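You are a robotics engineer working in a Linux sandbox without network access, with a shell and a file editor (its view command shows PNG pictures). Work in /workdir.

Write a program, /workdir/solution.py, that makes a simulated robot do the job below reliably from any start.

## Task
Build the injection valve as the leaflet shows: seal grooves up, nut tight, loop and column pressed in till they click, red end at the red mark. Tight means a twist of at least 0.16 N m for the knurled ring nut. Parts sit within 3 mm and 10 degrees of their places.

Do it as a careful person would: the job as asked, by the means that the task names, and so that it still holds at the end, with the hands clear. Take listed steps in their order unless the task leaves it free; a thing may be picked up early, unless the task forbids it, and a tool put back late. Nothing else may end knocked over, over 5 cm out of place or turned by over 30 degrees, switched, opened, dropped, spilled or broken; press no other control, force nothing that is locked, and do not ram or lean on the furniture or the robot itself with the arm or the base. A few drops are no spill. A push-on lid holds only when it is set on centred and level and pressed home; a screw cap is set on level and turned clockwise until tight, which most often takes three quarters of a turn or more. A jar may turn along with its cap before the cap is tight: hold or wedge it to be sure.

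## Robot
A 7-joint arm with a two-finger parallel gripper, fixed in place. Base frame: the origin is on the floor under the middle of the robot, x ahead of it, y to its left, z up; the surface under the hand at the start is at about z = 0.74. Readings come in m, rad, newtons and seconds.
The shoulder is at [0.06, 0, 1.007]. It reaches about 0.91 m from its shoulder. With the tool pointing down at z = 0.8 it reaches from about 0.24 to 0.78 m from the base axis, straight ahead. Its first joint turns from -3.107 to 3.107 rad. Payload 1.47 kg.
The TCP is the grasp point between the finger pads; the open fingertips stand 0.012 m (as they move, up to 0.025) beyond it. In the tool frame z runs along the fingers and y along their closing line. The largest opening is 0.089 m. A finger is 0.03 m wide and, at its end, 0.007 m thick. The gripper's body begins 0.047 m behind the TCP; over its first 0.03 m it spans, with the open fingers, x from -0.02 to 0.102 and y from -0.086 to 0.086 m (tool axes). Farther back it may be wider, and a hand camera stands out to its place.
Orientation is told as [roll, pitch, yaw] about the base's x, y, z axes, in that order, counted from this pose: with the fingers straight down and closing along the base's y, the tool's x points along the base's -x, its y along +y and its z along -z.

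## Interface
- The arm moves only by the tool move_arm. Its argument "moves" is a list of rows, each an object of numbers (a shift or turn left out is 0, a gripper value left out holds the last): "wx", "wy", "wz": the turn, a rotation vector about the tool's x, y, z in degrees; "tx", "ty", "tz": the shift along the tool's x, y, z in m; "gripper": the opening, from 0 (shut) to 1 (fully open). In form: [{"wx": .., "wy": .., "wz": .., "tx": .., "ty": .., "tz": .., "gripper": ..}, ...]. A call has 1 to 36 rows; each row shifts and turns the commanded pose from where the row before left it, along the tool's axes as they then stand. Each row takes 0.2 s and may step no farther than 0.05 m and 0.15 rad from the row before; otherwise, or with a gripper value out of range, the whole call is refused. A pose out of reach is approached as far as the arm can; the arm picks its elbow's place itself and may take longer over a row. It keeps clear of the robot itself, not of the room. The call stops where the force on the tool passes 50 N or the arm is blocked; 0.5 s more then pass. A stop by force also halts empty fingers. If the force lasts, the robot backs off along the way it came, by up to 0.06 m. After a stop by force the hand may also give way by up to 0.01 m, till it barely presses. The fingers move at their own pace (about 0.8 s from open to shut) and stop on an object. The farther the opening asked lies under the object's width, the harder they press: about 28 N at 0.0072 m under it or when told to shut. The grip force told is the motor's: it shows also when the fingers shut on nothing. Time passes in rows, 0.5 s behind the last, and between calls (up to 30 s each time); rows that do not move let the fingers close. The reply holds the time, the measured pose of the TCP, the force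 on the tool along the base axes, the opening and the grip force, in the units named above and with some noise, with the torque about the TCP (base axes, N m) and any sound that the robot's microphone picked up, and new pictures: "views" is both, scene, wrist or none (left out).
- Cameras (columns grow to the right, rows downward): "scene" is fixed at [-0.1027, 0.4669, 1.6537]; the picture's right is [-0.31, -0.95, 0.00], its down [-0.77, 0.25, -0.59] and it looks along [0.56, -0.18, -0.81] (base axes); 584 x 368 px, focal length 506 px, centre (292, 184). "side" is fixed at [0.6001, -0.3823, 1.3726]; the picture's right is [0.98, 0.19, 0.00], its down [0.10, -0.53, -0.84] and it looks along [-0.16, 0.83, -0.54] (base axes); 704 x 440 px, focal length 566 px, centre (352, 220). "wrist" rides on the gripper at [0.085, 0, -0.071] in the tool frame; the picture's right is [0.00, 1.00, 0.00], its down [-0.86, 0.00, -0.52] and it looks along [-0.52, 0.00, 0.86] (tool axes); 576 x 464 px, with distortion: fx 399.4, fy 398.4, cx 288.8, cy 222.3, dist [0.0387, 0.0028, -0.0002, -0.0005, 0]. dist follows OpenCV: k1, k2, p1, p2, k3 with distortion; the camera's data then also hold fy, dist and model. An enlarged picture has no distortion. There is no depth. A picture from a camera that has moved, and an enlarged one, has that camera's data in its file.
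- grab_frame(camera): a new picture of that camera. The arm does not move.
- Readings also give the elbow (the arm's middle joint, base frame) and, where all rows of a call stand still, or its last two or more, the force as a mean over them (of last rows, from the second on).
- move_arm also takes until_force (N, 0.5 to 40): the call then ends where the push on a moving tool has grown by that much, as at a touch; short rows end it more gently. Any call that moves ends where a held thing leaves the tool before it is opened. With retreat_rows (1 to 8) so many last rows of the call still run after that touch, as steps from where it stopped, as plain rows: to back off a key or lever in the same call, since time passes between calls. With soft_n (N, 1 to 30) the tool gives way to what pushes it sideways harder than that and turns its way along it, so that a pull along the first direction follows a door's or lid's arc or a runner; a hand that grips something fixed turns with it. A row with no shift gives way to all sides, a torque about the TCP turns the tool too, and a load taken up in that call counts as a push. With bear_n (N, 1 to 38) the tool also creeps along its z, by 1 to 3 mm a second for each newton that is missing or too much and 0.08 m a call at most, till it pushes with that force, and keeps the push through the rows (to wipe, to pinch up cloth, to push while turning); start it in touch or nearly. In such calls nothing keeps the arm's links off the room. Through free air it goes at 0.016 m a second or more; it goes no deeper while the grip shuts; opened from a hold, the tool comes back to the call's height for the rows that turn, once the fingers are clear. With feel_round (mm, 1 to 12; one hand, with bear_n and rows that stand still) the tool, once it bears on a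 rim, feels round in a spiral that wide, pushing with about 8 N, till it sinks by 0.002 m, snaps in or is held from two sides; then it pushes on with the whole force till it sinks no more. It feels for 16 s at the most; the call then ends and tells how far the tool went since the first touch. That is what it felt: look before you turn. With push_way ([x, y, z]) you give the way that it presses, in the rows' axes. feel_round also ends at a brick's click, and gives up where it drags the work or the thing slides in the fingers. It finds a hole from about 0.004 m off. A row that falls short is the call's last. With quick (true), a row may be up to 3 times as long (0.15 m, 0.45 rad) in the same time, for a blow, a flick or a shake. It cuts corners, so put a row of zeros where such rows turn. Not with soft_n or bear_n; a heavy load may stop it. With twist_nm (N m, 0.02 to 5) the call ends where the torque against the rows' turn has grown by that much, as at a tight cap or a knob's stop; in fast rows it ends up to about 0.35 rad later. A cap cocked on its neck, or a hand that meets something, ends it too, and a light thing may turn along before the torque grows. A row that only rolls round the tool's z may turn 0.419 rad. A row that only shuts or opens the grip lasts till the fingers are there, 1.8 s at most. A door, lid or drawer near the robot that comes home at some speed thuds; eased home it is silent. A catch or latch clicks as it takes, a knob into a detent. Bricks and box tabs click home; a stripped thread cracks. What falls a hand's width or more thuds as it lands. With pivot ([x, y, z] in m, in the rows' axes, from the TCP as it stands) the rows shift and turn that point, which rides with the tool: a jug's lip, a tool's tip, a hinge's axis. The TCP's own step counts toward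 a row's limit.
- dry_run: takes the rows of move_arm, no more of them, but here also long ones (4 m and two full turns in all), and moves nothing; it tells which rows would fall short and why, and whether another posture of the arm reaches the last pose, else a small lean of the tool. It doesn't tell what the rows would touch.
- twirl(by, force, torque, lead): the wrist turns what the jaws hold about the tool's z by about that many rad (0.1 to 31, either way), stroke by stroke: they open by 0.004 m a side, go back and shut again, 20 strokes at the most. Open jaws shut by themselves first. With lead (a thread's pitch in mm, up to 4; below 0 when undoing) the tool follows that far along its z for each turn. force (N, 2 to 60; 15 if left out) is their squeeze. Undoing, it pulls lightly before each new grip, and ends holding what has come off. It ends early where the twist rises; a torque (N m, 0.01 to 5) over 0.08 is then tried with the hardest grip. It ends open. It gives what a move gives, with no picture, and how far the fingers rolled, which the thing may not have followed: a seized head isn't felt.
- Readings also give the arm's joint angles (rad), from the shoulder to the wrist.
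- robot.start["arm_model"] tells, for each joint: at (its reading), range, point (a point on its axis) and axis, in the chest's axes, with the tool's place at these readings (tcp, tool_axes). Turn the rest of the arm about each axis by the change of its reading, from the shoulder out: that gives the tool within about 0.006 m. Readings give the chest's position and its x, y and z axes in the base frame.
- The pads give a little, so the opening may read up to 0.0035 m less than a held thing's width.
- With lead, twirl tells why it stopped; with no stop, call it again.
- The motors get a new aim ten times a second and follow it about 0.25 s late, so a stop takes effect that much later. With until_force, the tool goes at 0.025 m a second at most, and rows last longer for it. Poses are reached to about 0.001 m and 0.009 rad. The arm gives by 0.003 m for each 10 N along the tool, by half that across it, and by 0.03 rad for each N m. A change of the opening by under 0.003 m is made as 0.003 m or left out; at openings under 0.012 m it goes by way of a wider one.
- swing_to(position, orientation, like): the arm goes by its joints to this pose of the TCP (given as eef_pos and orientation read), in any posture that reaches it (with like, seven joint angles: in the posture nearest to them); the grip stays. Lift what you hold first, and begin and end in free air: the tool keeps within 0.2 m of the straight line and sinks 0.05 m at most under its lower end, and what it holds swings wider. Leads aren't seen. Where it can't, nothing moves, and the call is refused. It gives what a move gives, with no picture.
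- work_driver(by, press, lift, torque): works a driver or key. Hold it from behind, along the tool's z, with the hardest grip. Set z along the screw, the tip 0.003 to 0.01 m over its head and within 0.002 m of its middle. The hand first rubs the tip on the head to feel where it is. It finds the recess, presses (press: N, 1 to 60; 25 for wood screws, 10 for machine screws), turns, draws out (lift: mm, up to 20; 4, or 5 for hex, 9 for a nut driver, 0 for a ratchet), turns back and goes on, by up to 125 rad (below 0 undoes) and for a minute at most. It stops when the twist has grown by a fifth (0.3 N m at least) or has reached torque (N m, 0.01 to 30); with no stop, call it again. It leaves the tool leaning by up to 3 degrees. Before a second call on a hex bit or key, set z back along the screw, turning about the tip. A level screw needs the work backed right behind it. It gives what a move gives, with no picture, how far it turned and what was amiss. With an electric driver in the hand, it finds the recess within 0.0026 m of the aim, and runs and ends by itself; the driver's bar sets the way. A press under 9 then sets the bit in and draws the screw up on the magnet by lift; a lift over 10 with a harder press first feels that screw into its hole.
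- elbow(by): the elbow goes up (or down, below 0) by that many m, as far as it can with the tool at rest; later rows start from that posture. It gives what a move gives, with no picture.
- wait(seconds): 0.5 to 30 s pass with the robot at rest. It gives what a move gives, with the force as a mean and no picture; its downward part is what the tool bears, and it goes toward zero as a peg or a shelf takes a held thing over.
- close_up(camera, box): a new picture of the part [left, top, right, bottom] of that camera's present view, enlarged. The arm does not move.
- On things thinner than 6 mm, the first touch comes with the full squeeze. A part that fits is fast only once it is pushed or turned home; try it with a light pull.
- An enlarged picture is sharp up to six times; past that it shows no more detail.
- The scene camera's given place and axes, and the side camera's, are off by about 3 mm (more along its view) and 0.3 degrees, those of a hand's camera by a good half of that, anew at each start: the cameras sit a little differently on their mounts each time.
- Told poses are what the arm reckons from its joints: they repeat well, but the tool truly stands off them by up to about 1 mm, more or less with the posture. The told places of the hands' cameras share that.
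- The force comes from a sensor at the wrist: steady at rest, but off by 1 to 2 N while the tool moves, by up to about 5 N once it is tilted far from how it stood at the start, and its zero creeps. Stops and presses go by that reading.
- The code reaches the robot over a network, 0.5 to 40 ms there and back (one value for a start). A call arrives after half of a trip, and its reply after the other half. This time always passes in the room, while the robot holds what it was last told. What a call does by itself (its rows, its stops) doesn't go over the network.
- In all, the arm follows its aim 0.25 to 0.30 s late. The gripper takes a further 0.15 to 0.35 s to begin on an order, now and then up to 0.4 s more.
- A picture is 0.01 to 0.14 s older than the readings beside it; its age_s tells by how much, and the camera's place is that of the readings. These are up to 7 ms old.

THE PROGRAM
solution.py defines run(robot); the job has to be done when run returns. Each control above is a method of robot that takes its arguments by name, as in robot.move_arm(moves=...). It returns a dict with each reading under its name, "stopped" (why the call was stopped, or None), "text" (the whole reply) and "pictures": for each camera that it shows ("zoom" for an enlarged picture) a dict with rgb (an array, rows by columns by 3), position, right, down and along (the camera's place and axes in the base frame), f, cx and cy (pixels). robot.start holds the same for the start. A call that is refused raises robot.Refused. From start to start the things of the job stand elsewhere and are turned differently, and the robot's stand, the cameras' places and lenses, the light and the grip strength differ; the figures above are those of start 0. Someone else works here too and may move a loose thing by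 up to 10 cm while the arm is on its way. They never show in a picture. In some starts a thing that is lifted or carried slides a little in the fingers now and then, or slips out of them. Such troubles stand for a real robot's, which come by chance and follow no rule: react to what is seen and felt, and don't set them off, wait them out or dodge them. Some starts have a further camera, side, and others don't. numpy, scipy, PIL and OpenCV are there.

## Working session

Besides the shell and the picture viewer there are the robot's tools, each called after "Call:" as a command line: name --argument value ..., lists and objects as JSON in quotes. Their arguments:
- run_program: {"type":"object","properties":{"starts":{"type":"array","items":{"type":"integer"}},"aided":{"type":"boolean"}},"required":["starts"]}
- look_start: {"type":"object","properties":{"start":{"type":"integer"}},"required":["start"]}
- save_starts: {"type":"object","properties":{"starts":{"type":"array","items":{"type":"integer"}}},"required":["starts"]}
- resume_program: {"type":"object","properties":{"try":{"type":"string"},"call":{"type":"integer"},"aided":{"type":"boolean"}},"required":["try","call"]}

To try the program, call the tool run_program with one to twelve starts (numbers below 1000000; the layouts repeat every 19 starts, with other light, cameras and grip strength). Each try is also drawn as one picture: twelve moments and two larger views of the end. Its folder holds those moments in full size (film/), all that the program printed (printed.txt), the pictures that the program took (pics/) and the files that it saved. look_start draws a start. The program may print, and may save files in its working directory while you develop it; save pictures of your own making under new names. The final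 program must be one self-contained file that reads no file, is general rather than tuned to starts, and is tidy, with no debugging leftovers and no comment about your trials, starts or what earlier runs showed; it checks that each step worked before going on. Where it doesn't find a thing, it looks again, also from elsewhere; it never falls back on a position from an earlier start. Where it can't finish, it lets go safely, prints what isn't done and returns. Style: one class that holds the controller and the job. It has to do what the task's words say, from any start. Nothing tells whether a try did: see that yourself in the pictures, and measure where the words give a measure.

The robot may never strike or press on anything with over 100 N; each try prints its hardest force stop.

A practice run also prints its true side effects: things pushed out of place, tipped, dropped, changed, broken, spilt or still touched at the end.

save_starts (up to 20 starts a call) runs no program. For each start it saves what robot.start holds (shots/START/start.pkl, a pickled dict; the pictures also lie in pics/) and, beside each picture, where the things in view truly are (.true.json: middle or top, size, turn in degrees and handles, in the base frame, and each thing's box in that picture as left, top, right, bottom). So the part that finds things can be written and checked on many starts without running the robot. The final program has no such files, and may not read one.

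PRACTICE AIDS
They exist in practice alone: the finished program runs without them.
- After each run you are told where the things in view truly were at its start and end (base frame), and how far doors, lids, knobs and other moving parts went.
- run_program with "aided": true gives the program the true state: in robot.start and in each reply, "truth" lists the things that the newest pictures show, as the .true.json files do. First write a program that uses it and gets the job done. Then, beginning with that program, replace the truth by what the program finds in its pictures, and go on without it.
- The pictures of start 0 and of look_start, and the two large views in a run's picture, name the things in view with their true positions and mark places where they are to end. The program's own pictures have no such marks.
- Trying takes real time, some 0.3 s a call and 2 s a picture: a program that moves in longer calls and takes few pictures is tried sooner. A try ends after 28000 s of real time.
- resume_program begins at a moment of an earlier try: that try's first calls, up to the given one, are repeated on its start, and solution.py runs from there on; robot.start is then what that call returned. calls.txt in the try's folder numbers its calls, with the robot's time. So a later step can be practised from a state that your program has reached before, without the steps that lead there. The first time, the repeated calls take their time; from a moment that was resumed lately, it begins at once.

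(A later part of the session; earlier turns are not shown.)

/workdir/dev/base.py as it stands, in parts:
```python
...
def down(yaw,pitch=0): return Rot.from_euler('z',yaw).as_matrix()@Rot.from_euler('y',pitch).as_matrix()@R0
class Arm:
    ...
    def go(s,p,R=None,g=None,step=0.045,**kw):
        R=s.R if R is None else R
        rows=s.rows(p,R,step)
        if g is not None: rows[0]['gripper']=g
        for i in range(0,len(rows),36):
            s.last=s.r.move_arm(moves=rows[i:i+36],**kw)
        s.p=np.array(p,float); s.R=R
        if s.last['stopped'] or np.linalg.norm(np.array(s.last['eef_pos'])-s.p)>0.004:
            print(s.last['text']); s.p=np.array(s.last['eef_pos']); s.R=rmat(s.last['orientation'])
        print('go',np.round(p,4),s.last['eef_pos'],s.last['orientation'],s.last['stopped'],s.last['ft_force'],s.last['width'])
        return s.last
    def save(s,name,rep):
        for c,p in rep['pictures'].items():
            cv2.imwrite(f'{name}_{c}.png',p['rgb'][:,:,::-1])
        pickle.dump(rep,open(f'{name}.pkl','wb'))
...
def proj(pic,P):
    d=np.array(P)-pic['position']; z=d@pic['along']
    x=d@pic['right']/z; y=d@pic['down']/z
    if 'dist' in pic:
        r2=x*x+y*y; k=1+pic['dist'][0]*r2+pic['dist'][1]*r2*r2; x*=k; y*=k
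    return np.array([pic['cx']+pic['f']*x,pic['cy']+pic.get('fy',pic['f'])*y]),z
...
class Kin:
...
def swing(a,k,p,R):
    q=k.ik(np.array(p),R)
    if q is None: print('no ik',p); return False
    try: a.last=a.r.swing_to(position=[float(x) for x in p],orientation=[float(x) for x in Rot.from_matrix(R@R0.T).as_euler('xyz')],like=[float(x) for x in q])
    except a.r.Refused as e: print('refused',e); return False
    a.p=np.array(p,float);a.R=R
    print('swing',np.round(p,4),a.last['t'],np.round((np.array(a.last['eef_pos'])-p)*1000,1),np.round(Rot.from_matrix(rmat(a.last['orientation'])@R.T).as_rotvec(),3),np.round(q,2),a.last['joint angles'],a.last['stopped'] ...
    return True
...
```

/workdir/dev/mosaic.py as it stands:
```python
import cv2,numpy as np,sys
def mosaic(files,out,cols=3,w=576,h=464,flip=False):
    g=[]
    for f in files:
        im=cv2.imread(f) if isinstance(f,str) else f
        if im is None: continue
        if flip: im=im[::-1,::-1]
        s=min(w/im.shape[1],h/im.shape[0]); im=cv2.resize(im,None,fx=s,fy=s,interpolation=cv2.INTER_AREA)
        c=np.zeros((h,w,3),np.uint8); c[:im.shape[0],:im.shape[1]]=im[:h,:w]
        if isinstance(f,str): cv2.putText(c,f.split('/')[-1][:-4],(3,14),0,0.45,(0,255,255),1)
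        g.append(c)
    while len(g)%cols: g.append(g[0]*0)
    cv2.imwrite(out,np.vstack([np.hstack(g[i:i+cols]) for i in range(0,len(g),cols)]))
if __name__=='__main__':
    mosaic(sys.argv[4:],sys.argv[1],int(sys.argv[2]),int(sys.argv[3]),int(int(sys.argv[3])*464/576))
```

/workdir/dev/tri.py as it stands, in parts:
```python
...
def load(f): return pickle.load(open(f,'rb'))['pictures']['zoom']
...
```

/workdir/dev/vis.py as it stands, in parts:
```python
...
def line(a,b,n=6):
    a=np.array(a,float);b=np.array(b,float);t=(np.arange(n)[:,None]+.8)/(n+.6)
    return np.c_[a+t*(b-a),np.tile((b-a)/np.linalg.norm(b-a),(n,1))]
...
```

View /workdir/m0.png

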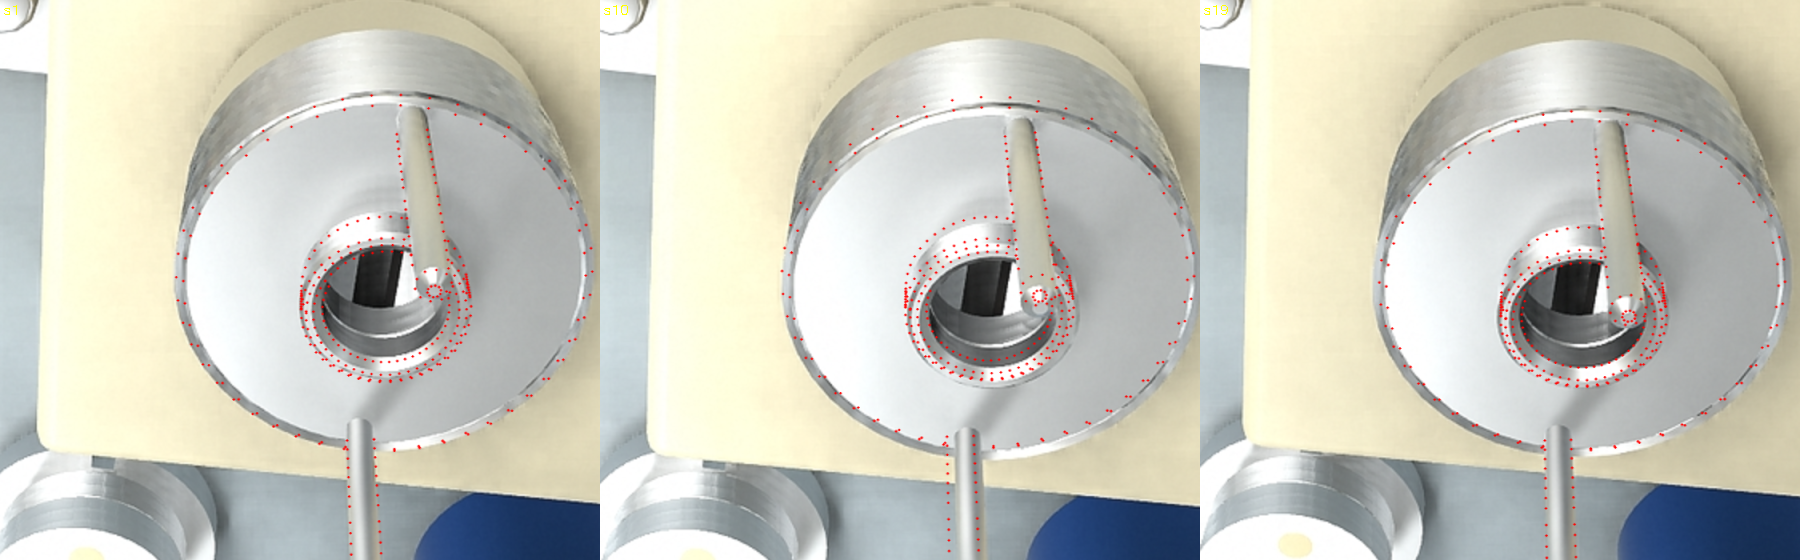

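```bash
cd /workdir; cat dev/base.py > solution.py; cat >> solution.py <<'EOF'
def run(robot):
    a=Arm(robot); k=Kin(robot.start); T={}
    a.go(a.p+[0,0,1.13-a.p[2]])
    for i,az in enumerate(np.radians([0,28,56])):
        p=[0.06+0.585*np.cos(az),0.585*np.sin(az),1.145]
        swing(a,k,p,down(az+np.pi,np.radians(31)))
        r=robot.grab_frame(camera='wrist'); pickle.dump(r,open(f'v{i}.pkl','wb')); T.update({t['name']:t for t in r['truth']})
        for j,(x,y) in enumerate([(0,0),(256,0),(0,206),(256,206)]):
            r=robot.close_up(camera='wrist',box=[x,y,x+320,y+258]); pickle.dump(r,open(f'v{i}_{j}.pkl','wb')); T.update({t['name']:t for t in r['truth']})
    T.update({t['name']:t for t in robot.start['truth']})
    json.dump(T,open('truth.json','w'))
    if abs(T['rotor shaft']['centre'][0]-0.521)<0.002 and abs(T['rotor shaft']['centre'][1]-0.471)<0.002:
        for i,(yaw,g) in enumerate([(np.pi+.19,0.33),(np.pi/2+.19,0.33),(np.pi/2+.19,0.7)]):
            swing(a,k,[0.5,0.2,1.0],down(yaw)); r=robot.move_arm(moves=[{'gripper':g}],views='both'); pic=robot.start['pictures']['side']; uv,z=proj(pic,a.p+[0,0,0.09])
            z=robot.close_up(camera='side',box=[int(uv[0]-160),max(0,int(uv[1]-130)),int(uv[0]+160),int(uv[1]+120)]); z['arm']=r; a.save(f'hand{i}',z)
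    print('done')
EOF
sed -i "s/^    print('swing'/    if 0: print('swing'/; s/^        print('go'/        if 0: print('go'/" solution.py
```

```text
(no output)
```

Call:
run_program --starts '[38,39,40,41,42,43,44,45,46,47]' --aided true

```text
start 38: the program ran to its end; ended at 17 s after 28 calls; force stops 0; side effects: none; picture: runs/009_start38/film.png
truly, at the start (base frame, m): thrust bearing middle [0.411, 0.308, 0.744], turned 45.0 degrees; rotor shaft middle [0.521, 0.471, 0.759], turned -120.0 degrees; rotor seal middle [0.303, 0.606, 0.744], turned 69.0 degrees; stator ring middle [0.353, 0.367, 0.753], turned 87.0 degrees; stator middle [0.299, 0.425, 0.751], turned -48.0 degrees; waste vial middle [0.616, 0.475, 0.764], turned -150.0 degrees; knurled ring nut middle [0.501, 0.158, 0.765], turned -86.0 degrees; sample loop middle [0.472, 0.606, 0.788], turned -22.0 degrees; trap column middle [0.638, 0.266, 0.747], turned 54.0 degrees; yellow stopcock middle [0.644, 0.197, 0.775], turned -45.0 degrees; blue stopcock middle [0.675, 0.166, 0.775], turned -45.0 degrees; red stopcock middle [0.706, 0.135, 0.775], turned -45.0 degrees; blue sorbent cartridge middle [0.678, 0.231, 0.777], turned -45.0 degrees; yellow sorbent cartridge middle [0.709, 0.2, 0.777], turned -45.0 degrees; red sorbent cartridge middle [0.74, 0.169, 0.777], turned -45.0 degrees; blue fraction tube middle [0.709, 0.262, 0.789], turned -45.0 degrees
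truly, at the end (base frame, m): thrust bearing middle [0.411, 0.308, 0.744], turned 45.0 degrees; rotor shaft middle [0.521, 0.471, 0.759], turned -120.0 degrees; rotor seal middle [0.303, 0.606, 0.744], turned 69.0 degrees; stator ring middle [0.353, 0.367, 0.753], turned 87.0 degrees; stator middle [0.299, 0.425, 0.751], turned -48.0 degrees; waste vial middle [0.616, 0.475, 0.764], turned -150.0 degrees; knurled ring nut middle [0.501, 0.158, 0.765], turned -86.0 degrees; sample loop middle [0.472, 0.606, 0.788], turned -22.0 degrees; trap column middle [0.638, 0.266, 0.747], turned 54.0 degrees; yellow stopcock middle [0.644, 0.197, 0.775], turned -45.0 degrees; blue sorbent cartridge middle [0.678, 0.231, 0.777], turned -45.0 degrees; blue stopcock middle [0.675, 0.166, 0.775], turned -45.0 degrees; blue fraction tube middle [0.709, 0.262, 0.789], turned -45.0 degrees; yellow sorbent cartridge middle [0.709, 0.2, 0.777], turned -45.0 degrees; red stopcock middle [0.706, 0.135, 0.775], turned -45.0 degrees; red fraction tube middle [0.74, 0.231, 0.789], turned -45.0 degrees
done

start 39: the program ran to its end; ended at 9 s after 19 calls; force stops 0; side effects: none; picture: runs/009_start39/film.png
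truly, at the start (base frame, m): thrust bearing middle [0.609, 0.049, 0.744], turned -115.0 degrees; rotor shaft middle [0.642, 0.1, 0.759], turned -6.0 degrees; rotor seal middle [0.537, 0.407, 0.744], turned 117.0 degrees; stator ring middle [0.7, 0.175, 0.753], turned 130.0 degrees; stator middle [0.776, 0.045, 0.751], turned -46.0 degrees; waste vial middle [0.689, 0.101, 0.764], turned 83.0 degrees; knurled ring nut middle [0.362, 0.104, 0.765], turned 93.0 degrees; sample loop middle [0.673, 0.267, 0.788], turned -88.0 degrees; trap column middle [0.397, 0.235, 0.747], turned 179.0 degrees; yellow stopcock middle [0.544, -0.066, 0.775], turned -90.0 degrees; blue stopcock middle [0.544, -0.11, 0.775], turned -90.0 degrees; blue sorbent cartridge middle [0.593, -0.066, 0.777], turned -90.0 degrees; yellow sorbent cartridge middle [0.593, -0.11, 0.777], turned -90.0 degrees; blue fraction tube middle [0.637, -0.066, 0.789], turned -90.0 degrees; red stopcock middle [0.544, -0.154, 0.775], turned -90.0 degrees; red fraction tube middle [0.637, -0.11, 0.789], turned -90.0 degrees
truly, at the end (base frame, m): thrust bearing middle [0.609, 0.049, 0.744], turned -115.0 degrees; rotor shaft middle [0.642, 0.1, 0.759], turned -6.0 degrees; rotor seal middle [0.537, 0.407, 0.744], turned 117.0 degrees; stator ring middle [0.7, 0.175, 0.753], turned 130.0 degrees; stator middle [0.776, 0.045, 0.751], turned -46.0 degrees; waste vial middle [0.689, 0.101, 0.764], turned 83.0 degrees; knurled ring nut middle [0.362, 0.104, 0.765], turned 93.0 degrees; sample loop middle [0.673, 0.267, 0.788], turned -88.0 degrees; trap column middle [0.397, 0.235, 0.747], turned 179.0 degrees
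done

start 40: the program ran to its end; ended at 8 s after 19 calls; force stops 0; side effects: none; picture: runs/009_start40/film.png
truly, at the start (base frame, m): thrust bearing middle [0.231, 0.64, 0.744], turned -162.0 degrees; rotor shaft middle [0.426, 0.743, 0.759], turned 109.0 degrees; rotor seal middle [0.177, 0.616, 0.744], turned -78.0 degrees; stator ring middle [0.267, 0.416, 0.753], turned 38.0 degrees; stator middle [0.511, 0.56, 0.751], turned 24.0 degrees; waste vial middle [0.426, 0.554, 0.764], turned -154.0 degrees; knurled ring nut middle [0.473, 0.296, 0.765], turned -42.0 degrees; sample loop middle [0.345, 0.646, 0.788], turned -35.0 degrees; trap column middle [0.571, 0.461, 0.747], turned 72.0 degrees
truly, at the end (base frame, m): thrust bearing middle [0.231, 0.64, 0.744], turned -162.0 degrees; rotor shaft middle [0.426, 0.743, 0.759], turned 109.0 degrees; rotor seal middle [0.177, 0.616, 0.744], turned -78.0 degrees; stator ring middle [0.267, 0.416, 0.753], turned 38.0 degrees; stator middle [0.511, 0.56, 0.751], turned 24.0 degrees; waste vial middle [0.426, 0.554, 0.764], turned -154.0 degrees; knurled ring nut middle [0.473, 0.296, 0.765], turned -42.0 degrees; sample loop middle [0.345, 0.646, 0.788], turned -35.0 degrees; trap column middle [0.571, 0.461, 0.747], turned 72.0 degrees; valve parts stand middle [0.324, 0.66, 0.752], turned -35.0 degrees
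done

start 41: the program ran to its end; ended at 9 s after 19 calls; force stops 0; side effects: none; picture: runs/009_start41/film.png
truly, at the start (base frame, m): thrust bearing middle [0.643, 0.132, 0.744], turned 65.0 degrees; rotor shaft middle [0.712, 0.099, 0.759], turned 25.0 degrees; rotor seal middle [0.457, 0.271, 0.744], turned -125.0 degrees; stator ring middle [0.742, 0.298, 0.753], turned 89.0 degrees; stator middle [0.425, 0.164, 0.751], turned 19.0 degrees; waste vial middle [0.563, 0.012, 0.764], turned 9.0 degrees; knurled ring nut middle [0.462, 0.021, 0.765], turned 100.0 degrees; sample loop middle [0.674, 0.275, 0.788], turned -80.0 degrees; trap column middle [0.645, 0.022, 0.747], turned 169.0 degrees; yellow stopcock middle [0.544, -0.166, 0.775], turned -90.0 degrees; blue stopcock middle [0.544, -0.21, 0.775], turned -90.0 degrees; blue sorbent cartridge middle [0.593, -0.166, 0.777], turned -90.0 degrees; red stopcock middle [0.544, -0.254, 0.775], turned -90.0 degrees; yellow sorbent cartridge middle [0.593, -0.21, 0.777], turned -90.0 degrees; blue fraction tube middle [0.637, -0.166, 0.789], turned -90.0 degrees; red sorbent cartridge middle [0.593, -0.254, 0.777], turned -90.0 degrees
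truly, at the end (base frame, m): thrust bearing middle [0.643, 0.132, 0.744], turned 65.0 degrees; rotor shaft middle [0.712, 0.099, 0.759], turned 25.0 degrees; rotor seal middle [0.457, 0.271, 0.744], turned -125.0 degrees; stator ring middle [0.742, 0.298, 0.753], turned 89.0 degrees; stator middle [0.425, 0.164, 0.751], turned 19.0 degrees; waste vial middle [0.563, 0.012, 0.764], turned 9.0 degrees; knurled ring nut middle [0.462, 0.021, 0.765], turned 100.0 degrees; sample loop middle [0.674, 0.275, 0.788], turned -80.0 degrees; trap column middle [0.645, 0.022, 0.747], turned 169.0 degrees
done

start 42: the program ran to its end; ended at 8 s after 19 calls; force stops 0; side effects: none; picture: runs/009_start42/film.png
truly, at the start (base frame, m): thrust bearing middle [0.66, 0.522, 0.744], turned 125.0 degrees; rotor shaft middle [0.276, 0.514, 0.759], turned -124.0 degrees; rotor seal middle [0.334, 0.549, 0.744], turned -129.0 degrees; stator ring middle [0.517, 0.704, 0.753], turned 80.0 degrees; stator middle [0.31, 0.44, 0.751], turned 61.0 degrees; waste vial middle [0.461, 0.338, 0.764], turned -151.0 degrees; knurled ring nut middle [0.429, 0.194, 0.765], turned -156.0 degrees; sample loop middle [0.449, 0.594, 0.788], turned -58.0 degrees; trap column middle [0.602, 0.309, 0.747], turned -107.0 degrees; yellow stopcock middle [0.715, 0.197, 0.775], turned -45.0 degrees; blue stopcock middle [0.746, 0.166, 0.775], turned -45.0 degrees; red stopcock middle [0.777, 0.135, 0.775], turned -45.0 degrees; blue sorbent cartridge middle [0.749, 0.231, 0.777], turned -45.0 degrees
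truly, at the end (base frame, m): thrust bearing middle [0.66, 0.522, 0.744], turned 125.0 degrees; rotor shaft middle [0.276, 0.514, 0.759], turned -124.0 degrees; rotor seal middle [0.334, 0.549, 0.744], turned -129.0 degrees; stator ring middle [0.517, 0.704, 0.753], turned 80.0 degrees; stator middle [0.31, 0.44, 0.751], turned 61.0 degrees; waste vial middle [0.461, 0.338, 0.764], turned -151.0 degrees; knurled ring nut middle [0.429, 0.194, 0.765], turned -156.0 degrees; sample loop middle [0.449, 0.594, 0.788], turned -58.0 degrees; trap column middle [0.602, 0.309, 0.747], turned -107.0 degrees; valve parts stand middle [0.435, 0.615, 0.752], turned -58.0 degrees
done

start 43: the program ran to its end; ended at 8 s after 19 calls; force stops 0; side effects: none; picture: runs/009_start43/film.png
truly, at the start (base frame, m): thrust bearing middle [0.571, 0.24, 0.744], turned 80.0 degrees; rotor shaft middle [0.523, 0.517, 0.759], turned 149.0 degrees; rotor seal middle [0.18, 0.376, 0.744], turned -40.0 degrees; stator ring middle [0.3, 0.437, 0.753], turned 164.0 degrees; stator middle [0.655, 0.247, 0.751], turned -108.0 degrees; waste vial middle [0.627, 0.428, 0.764], turned -54.0 degrees; knurled ring nut middle [0.499, 0.13, 0.765], turned 133.0 degrees; sample loop middle [0.438, 0.569, 0.788], turned -63.0 degrees; trap column middle [0.57, 0.428, 0.747], turned 135.0 degrees
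truly, at the end (base frame, m): thrust bearing middle [0.571, 0.24, 0.744], turned 80.0 degrees; rotor shaft middle [0.523, 0.517, 0.759], turned 149.0 degrees; rotor seal middle [0.18, 0.376, 0.744], turned -40.0 degrees; stator ring middle [0.3, 0.437, 0.753], turned 164.0 degrees; stator middle [0.655, 0.247, 0.751], turned -108.0 degrees; waste vial middle [0.627, 0.428, 0.764], turned -54.0 degrees; knurled ring nut middle [0.499, 0.13, 0.765], turned 133.0 degrees; sample loop middle [0.438, 0.569, 0.788], turned -63.0 degrees; trap column middle [0.57, 0.428, 0.747], turned 135.0 degrees; valve parts stand middle [0.426, 0.591, 0.752], turned -63.0 degrees
done

start 44: the program ran to its end; ended at 8 s after 19 calls; force stops 0; side effects: none; picture: runs/009_start44/film.png
truly, at the start (base frame, m): thrust bearing middle [0.322, 0.591, 0.744], turned -34.0 degrees; rotor shaft middle [0.465, 0.737, 0.759], turned 18.0 degrees; rotor seal middle [0.29, 0.456, 0.744], turned 145.0 degrees; stator ring middle [0.429, 0.269, 0.753], turned 54.0 degrees; stator middle [0.256, 0.397, 0.751], turned 55.0 degrees; waste vial middle [0.563, 0.461, 0.764], turned 23.0 degrees; knurled ring nut middle [0.387, 0.204, 0.765], turned 139.0 degrees; sample loop middle [0.445, 0.584, 0.788], turned -39.0 degrees; trap column middle [0.544, 0.294, 0.747], turned 58.0 degrees; yellow stopcock middle [0.644, 0.197, 0.775], turned -45.0 degrees
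truly, at the end (base frame, m): thrust bearing middle [0.322, 0.591, 0.744], turned -34.0 degrees; rotor shaft middle [0.465, 0.737, 0.759], turned 18.0 degrees; rotor seal middle [0.29, 0.456, 0.744], turned 145.0 degrees; stator ring middle [0.429, 0.269, 0.753], turned 54.0 degrees; stator middle [0.256, 0.397, 0.751], turned 55.0 degrees; waste vial middle [0.563, 0.461, 0.764], turned 23.0 degrees; knurled ring nut middle [0.387, 0.204, 0.765], turned 139.0 degrees; sample loop middle [0.445, 0.584, 0.788], turned -39.0 degrees; trap column middle [0.544, 0.294, 0.747], turned 58.0 degrees; valve parts stand middle [0.426, 0.6, 0.752], turned -39.0 degrees
done

start 45: the program ran to its end; ended at 8 s after 19 calls; force stops 0; side effects: none; picture: runs/009_start45/film.png
truly, at the start (base frame, m): thrust bearing middle [0.165, 0.41, 0.744], turned 1.0 degrees; rotor shaft middle [0.416, 0.573, 0.759], turned -28.0 degrees; rotor seal middle [0.228, 0.398, 0.744], turned 128.0 degrees; stator ring middle [0.468, 0.528, 0.753], turned 39.0 degrees; stator middle [0.286, 0.42, 0.751], turned 142.0 degrees; waste vial middle [0.547, 0.597, 0.764], turned -102.0 degrees; knurled ring nut middle [0.469, 0.336, 0.765], turned -60.0 degrees; sample loop middle [0.376, 0.653, 0.788], turned -24.0 degrees; trap column middle [0.535, 0.469, 0.747], turned 124.0 degrees; yellow stopcock middle [0.609, 0.232, 0.775], turned -45.0 degrees; blue stopcock middle [0.64, 0.201, 0.775], turned -45.0 degrees; blue sorbent cartridge middle [0.643, 0.266, 0.777], turned -45.0 degrees; red stopcock middle [0.671, 0.17, 0.775], turned -45.0 degrees; yellow sorbent cartridge middle [0.674, 0.235, 0.777], turned -45.0 degrees; blue fraction tube middle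 [0.674, 0.298, 0.789], turned -45.0 degrees
truly, at the end (base frame, m): thrust bearing middle [0.165, 0.41, 0.744], turned 1.0 degrees; rotor shaft middle [0.416, 0.573, 0.759], turned -28.0 degrees; rotor seal middle [0.228, 0.398, 0.744], turned 128.0 degrees; stator ring middle [0.468, 0.528, 0.753], turned 39.0 degrees; stator middle [0.286, 0.42, 0.751], turned 142.0 degrees; waste vial middle [0.547, 0.597, 0.764], turned -102.0 degrees; knurled ring nut middle [0.469, 0.336, 0.765], turned -60.0 degrees; sample loop middle [0.376, 0.653, 0.788], turned -24.0 degrees; trap column middle [0.535, 0.469, 0.747], turned 124.0 degrees; valve parts stand middle [0.353, 0.664, 0.752], turned -24.0 degrees
done

start 46: the program ran to its end; ended at 8 s after 19 calls; force stops 0; side effects: none; picture: runs/009_start46/film.png
truly, at the start (base frame, m): thrust bearing middle [0.688, 0.056, 0.744], turned -109.0 degrees; rotor shaft middle [0.59, 0.01, 0.759], turned 18.0 degrees; rotor seal middle [0.603, 0.317, 0.744], turned -166.0 degrees; stator ring middle [0.42, 0.24, 0.753], turned -139.0 degrees; stator middle [0.645, 0.216, 0.751], turned -101.0 degrees; waste vial middle [0.455, 0.039, 0.764], turned -64.0 degrees; knurled ring nut middle [0.446, -0.078, 0.765], turned -21.0 degrees; sample loop middle [0.741, 0.259, 0.788], turned -69.0 degrees; trap column middle [0.723, -0.006, 0.747], turned -147.0 degrees; valve parts stand middle [0.732, 0.282, 0.752], turned -69.0 degrees
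truly, at the end (base frame, m): thrust bearing middle [0.688, 0.056, 0.744], turned -109.0 degrees; rotor shaft middle [0.59, 0.01, 0.759], turned 18.0 degrees; rotor seal middle [0.603, 0.317, 0.744], turned -166.0 degrees; stator ring middle [0.42, 0.24, 0.753], turned -139.0 degrees; stator middle [0.645, 0.216, 0.751], turned -101.0 degrees; waste vial middle [0.455, 0.039, 0.764], turned -64.0 degrees; knurled ring nut middle [0.446, -0.078, 0.765], turned -21.0 degrees; sample loop middle [0.741, 0.259, 0.788], turned -69.0 degrees; trap column middle [0.723, -0.006, 0.747], turned -147.0 degrees
done

start 47: the program ran to its end; ended at 7 s after 19 calls; force stops 0; side effects: none; picture: runs/009_start47/film.png
truly, at the start (base frame, m): thrust bearing middle [0.4, 0.104, 0.744], turned -155.0 degrees; rotor shaft middle [0.652, 0.214, 0.759], turned -28.0 degrees; rotor seal middle [0.521, 0.326, 0.744], turned -56.0 degrees; stator ring middle [0.473, 0.206, 0.753], turned 46.0 degrees; stator middle [0.746, 0.05, 0.751], turned -102.0 degrees; waste vial middle [0.663, 0.115, 0.764], turned 134.0 degrees; knurled ring nut middle [0.382, -0.05, 0.765], turned -69.0 degrees; sample loop middle [0.738, 0.206, 0.788], turned -99.0 degrees; trap column middle [0.576, -0.07, 0.747], turned 126.0 degrees; valve parts stand middle [0.742, 0.23, 0.752], turned -99.0 degrees
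truly, at the end (base frame, m): thrust bearing middle [0.4, 0.104, 0.744], turned -155.0 degrees; rotor shaft middle [0.652, 0.214, 0.759], turned -28.0 degrees; rotor seal middle [0.521, 0.326, 0.744], turned -56.0 degrees; stator ring middle [0.473, 0.206, 0.753], turned 46.0 degrees; stator middle [0.746, 0.05, 0.751], turned -102.0 degrees; waste vial middle [0.663, 0.115, 0.764], turned 134.0 degrees; knurled ring nut middle [0.382, -0.05, 0.765], turned -69.0 degrees; sample loop middle [0.738, 0.206, 0.788], turned -99.0 degrees; trap column middle [0.576, -0.07, 0.747], turned 126.0 degrees
done
```

```bash
cd /workdir; python3 -c "
import sys,pickle,json; sys.path.insert(0,'dev')
from mosaic import *
L=lambda f:list(pickle.load(open(f,'rb'))['pictures'].values())[0]['rgb'][:,:,::-1].copy()
F=[L(f'runs/009_start42/v{i}.pkl') for i in range(3)]+[f'runs/009_start38/hand{i}_zoom.png' for i in range(3)]
mosaic(F,'m0.png',3,576,464)
for s in range(38,48):
    T=json.load(open(f'runs/009_start{s}/truth.json'))
    print(s,[(k,v['centre'],v['size'],v['yaw']) for k,v in T.items() if 'leaflet' in k or (s==38 and ('stand' in k or 'valve' in k))])
print(list(T))
"
```

```text
38 [('valve parts stand', [0.448, 0.616, 0.752], [0.115, 0.05, 0.024], -22.0)]
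39 []
40 []
41 [('valve leaflet', [0.89, 0.166, 0.873], [0.42, 0.193, 0.265], -91.0)]
42 []
43 []
44 []
45 []
46 []
47 []
['thrust bearing', 'rotor shaft', 'rotor seal', 'stator ring', 'stator', 'waste vial', 'knurled ring nut', 'sample loop', 'trap column', 'blue fraction tube', 'blue sorbent cartridge', 'vacuum gauge', 'red fraction tube', 'yellow stopcock', 'yellow sorbent cartridge', 'blue stopcock', 'valve parts stand']
```

View /workdir/m0.png

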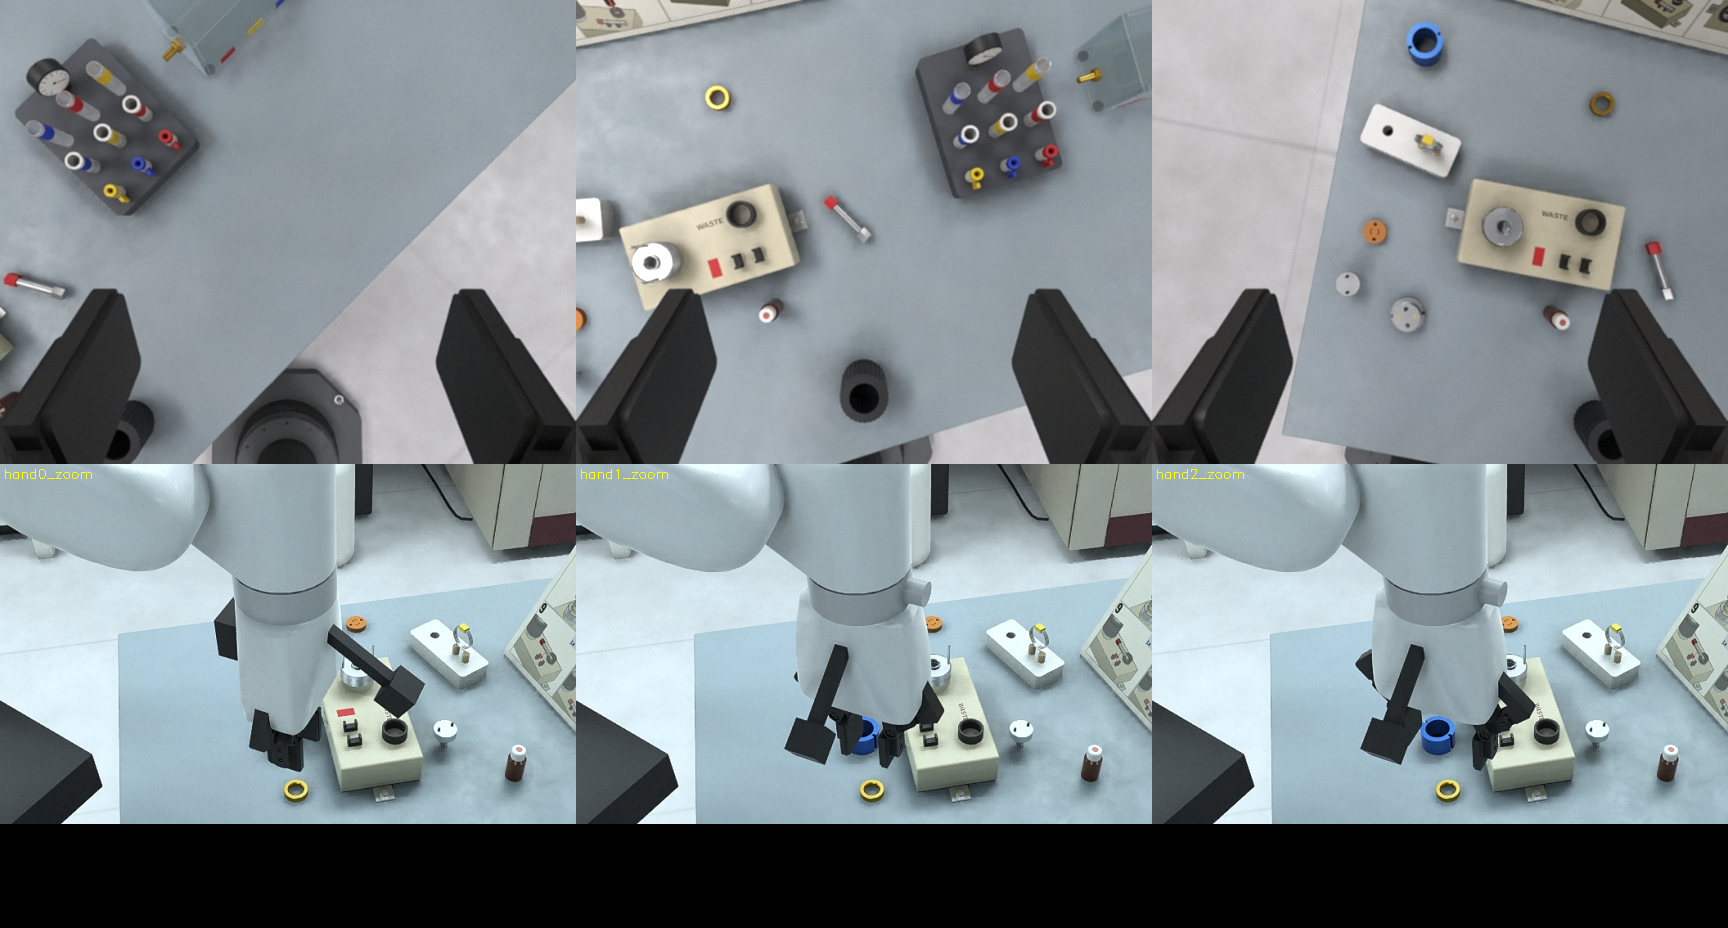

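```bash
cd /workdir; cat dev/base.py > solution.py; cat >> solution.py <<'EOF'
def run(robot):
    a=Arm(robot); k=Kin(robot.start); pic=robot.start['pictures']['side']
    p=np.array([0.5,0.25,0.98]); v=p+[0,0,0.08]-pic['position']; v/=np.linalg.norm(v); r=np.cross(v,[0,0,1]); r/=np.linalg.norm(r); z=np.cross(v,r)
    for i,(x,g) in enumerate([(r,0.33),(-v,0.33),(-v,0.8),(-v,0.1)]):
        R=np.c_[x,np.cross(z,x),z]; swing(a,k,p,R); rep=robot.move_arm(moves=[{'gripper':g}]); uv,_=proj(pic,p-0.09*z)
        q=robot.close_up(camera='side',box=[int(uv[0]-170),max(0,int(uv[1]-130)),int(uv[0]+170),int(uv[1]+120)])['pictures']['zoom']
        U,V=np.meshgrid(np.arange(-150,150,.5),np.arange(-230,40,.5)); P=np.array(rep['eef_pos'])+U[...,None]*r/1000+V[...,None]*z/1000-q['position']
        d=P@q['along']; im=cv2.remap(q['rgb'][:,:,::-1].copy(),(P@q['right']/d*q['f']+q['cx']).astype('f'),(P@q['down']/d*q['f']+q['cy']).astype('f'),1)
        im=(255*(im/255)**.6).astype('uint8')
        for u in range(-140,150,20): cv2.line(im,(2*u+300,0),(2*u+300,540),(0,0,255) if u==0 else (0,160,0),1); cv2.putText(im,str(u),(2*u+302,535),0,.35,(0,0,255))
        for w in range(-220,40,20): cv2.line(im,(0,2*w+460),(600,2*w+460),(0,0,255) if w==0 else (0,160,0),1); cv2.putText(im,str(w),(2,2*w+458),0,.35,(0,0,255))
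        cv2.imwrite(f'h{i}.png',im)
EOF
```

```text
(no output)
```

Call:
run_program --starts '[0]' --aided true

```text
start 0: the program ran to its end; ended at 15 s after 12 calls; force stops 0; side effects: none; picture: runs/010_start0/film.png
truly, at the start (base frame, m): thrust bearing middle [0.411, 0.308, 0.744], turned 45.0 degrees; rotor shaft middle [0.521, 0.471, 0.759], turned -120.0 degrees; rotor seal middle [0.303, 0.606, 0.744], turned 69.0 degrees; stator ring middle [0.353, 0.367, 0.753], turned 87.0 degrees; stator middle [0.299, 0.425, 0.751], turned -48.0 degrees; waste vial middle [0.616, 0.475, 0.764], turned -150.0 degrees; knurled ring nut middle [0.501, 0.158, 0.765], turned -86.0 degrees; sample loop middle [0.472, 0.606, 0.788], turned -22.0 degrees; trap column middle [0.638, 0.266, 0.747], turned 54.0 degrees; yellow stopcock middle [0.644, 0.197, 0.775], turned -45.0 degrees; blue stopcock middle [0.675, 0.166, 0.775], turned -45.0 degrees; blue sorbent cartridge middle [0.678, 0.231, 0.777], turned -45.0 degrees
truly, at the end (base frame, m): thrust bearing middle [0.411, 0.308, 0.744], turned 45.0 degrees; rotor shaft middle [0.521, 0.471, 0.759], turned -120.0 degrees; rotor seal middle [0.303, 0.606, 0.744], turned 69.0 degrees; stator ring middle [0.353, 0.367, 0.753], turned 87.0 degrees; stator middle [0.299, 0.425, 0.751], turned -48.0 degrees; waste vial middle [0.616, 0.475, 0.764], turned -150.0 degrees; knurled ring nut middle [0.501, 0.158, 0.765], turned -86.0 degrees; sample loop middle [0.472, 0.606, 0.788], turned -22.0 degrees; trap column middle [0.638, 0.266, 0.747], turned 54.0 degrees; yellow stopcock middle [0.644, 0.197, 0.775], turned -45.0 degrees; blue sorbent cartridge middle [0.678, 0.231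, 0.777], turned -45.0 degrees; blue stopcock middle [0.675, 0.166, 0.775], turned -45.0 degrees; blue fraction tube middle [0.709, 0.262, 0.789], turned -45.0 degrees; yellow sorbent cartridge middle [0.709, 0.2, 0.777], turned -45.0 degrees; red fraction tube middle [0.74, 0.231, 0.789], turned -45.0 degrees; red stopcock middle [0.706, 0.135, 0.775], turned -45.0 degrees
swing [0.5  0.25 0.98] 4.2 [-0.5  0.   0. ] [-0.002  0.002 -0.   ] [ 0.7   0.29  0.    1.66 -0.39  1.46  0.63] [0.702, 0.288, -0.007, 1.655, -0.387, 1.457, 0.634] None
swing [0.5  0.25 0.98] 8.8 [ 0.  -0.3  0.2] [-0.002 -0.002 -0.002] [ 0.7   0.29  0.    1.66 -0.39  1.46  2.2 ] [0.742, 0.286, -0.054, 1.656, -0.379, 1.452, 2.199] None
swing [0.5  0.25 0.98] 10.4 [ 0.1 -0.1  0.3] [-0.002 -0.002 -0.001] [ 0.7   0.29  0.    1.66 -0.39  1.46  2.2 ] [0.742, 0.286, -0.052, 1.655, -0.379, 1.452, 2.197] None
swing [0.5  0.25 0.98] 13.2 [ 0.1 -0.1  0.3] [-0.002 -0.002 -0.001] [ 0.7   0.29  0.    1.66 -0.39  1.46  2.2 ] [0.742, 0.286, -0.052, 1.655, -0.379, 1.452, 2.197] None
```

```bash
cd /workdir; python3 -c "
import sys,glob; sys.path.insert(0,'dev')
from mosaic import *
mosaic([sorted(glob.glob('runs/010*/h?.png'))[i] for i in (0,1,2)],'m0.png',3,600,540)"
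```

```text
(no output)
```

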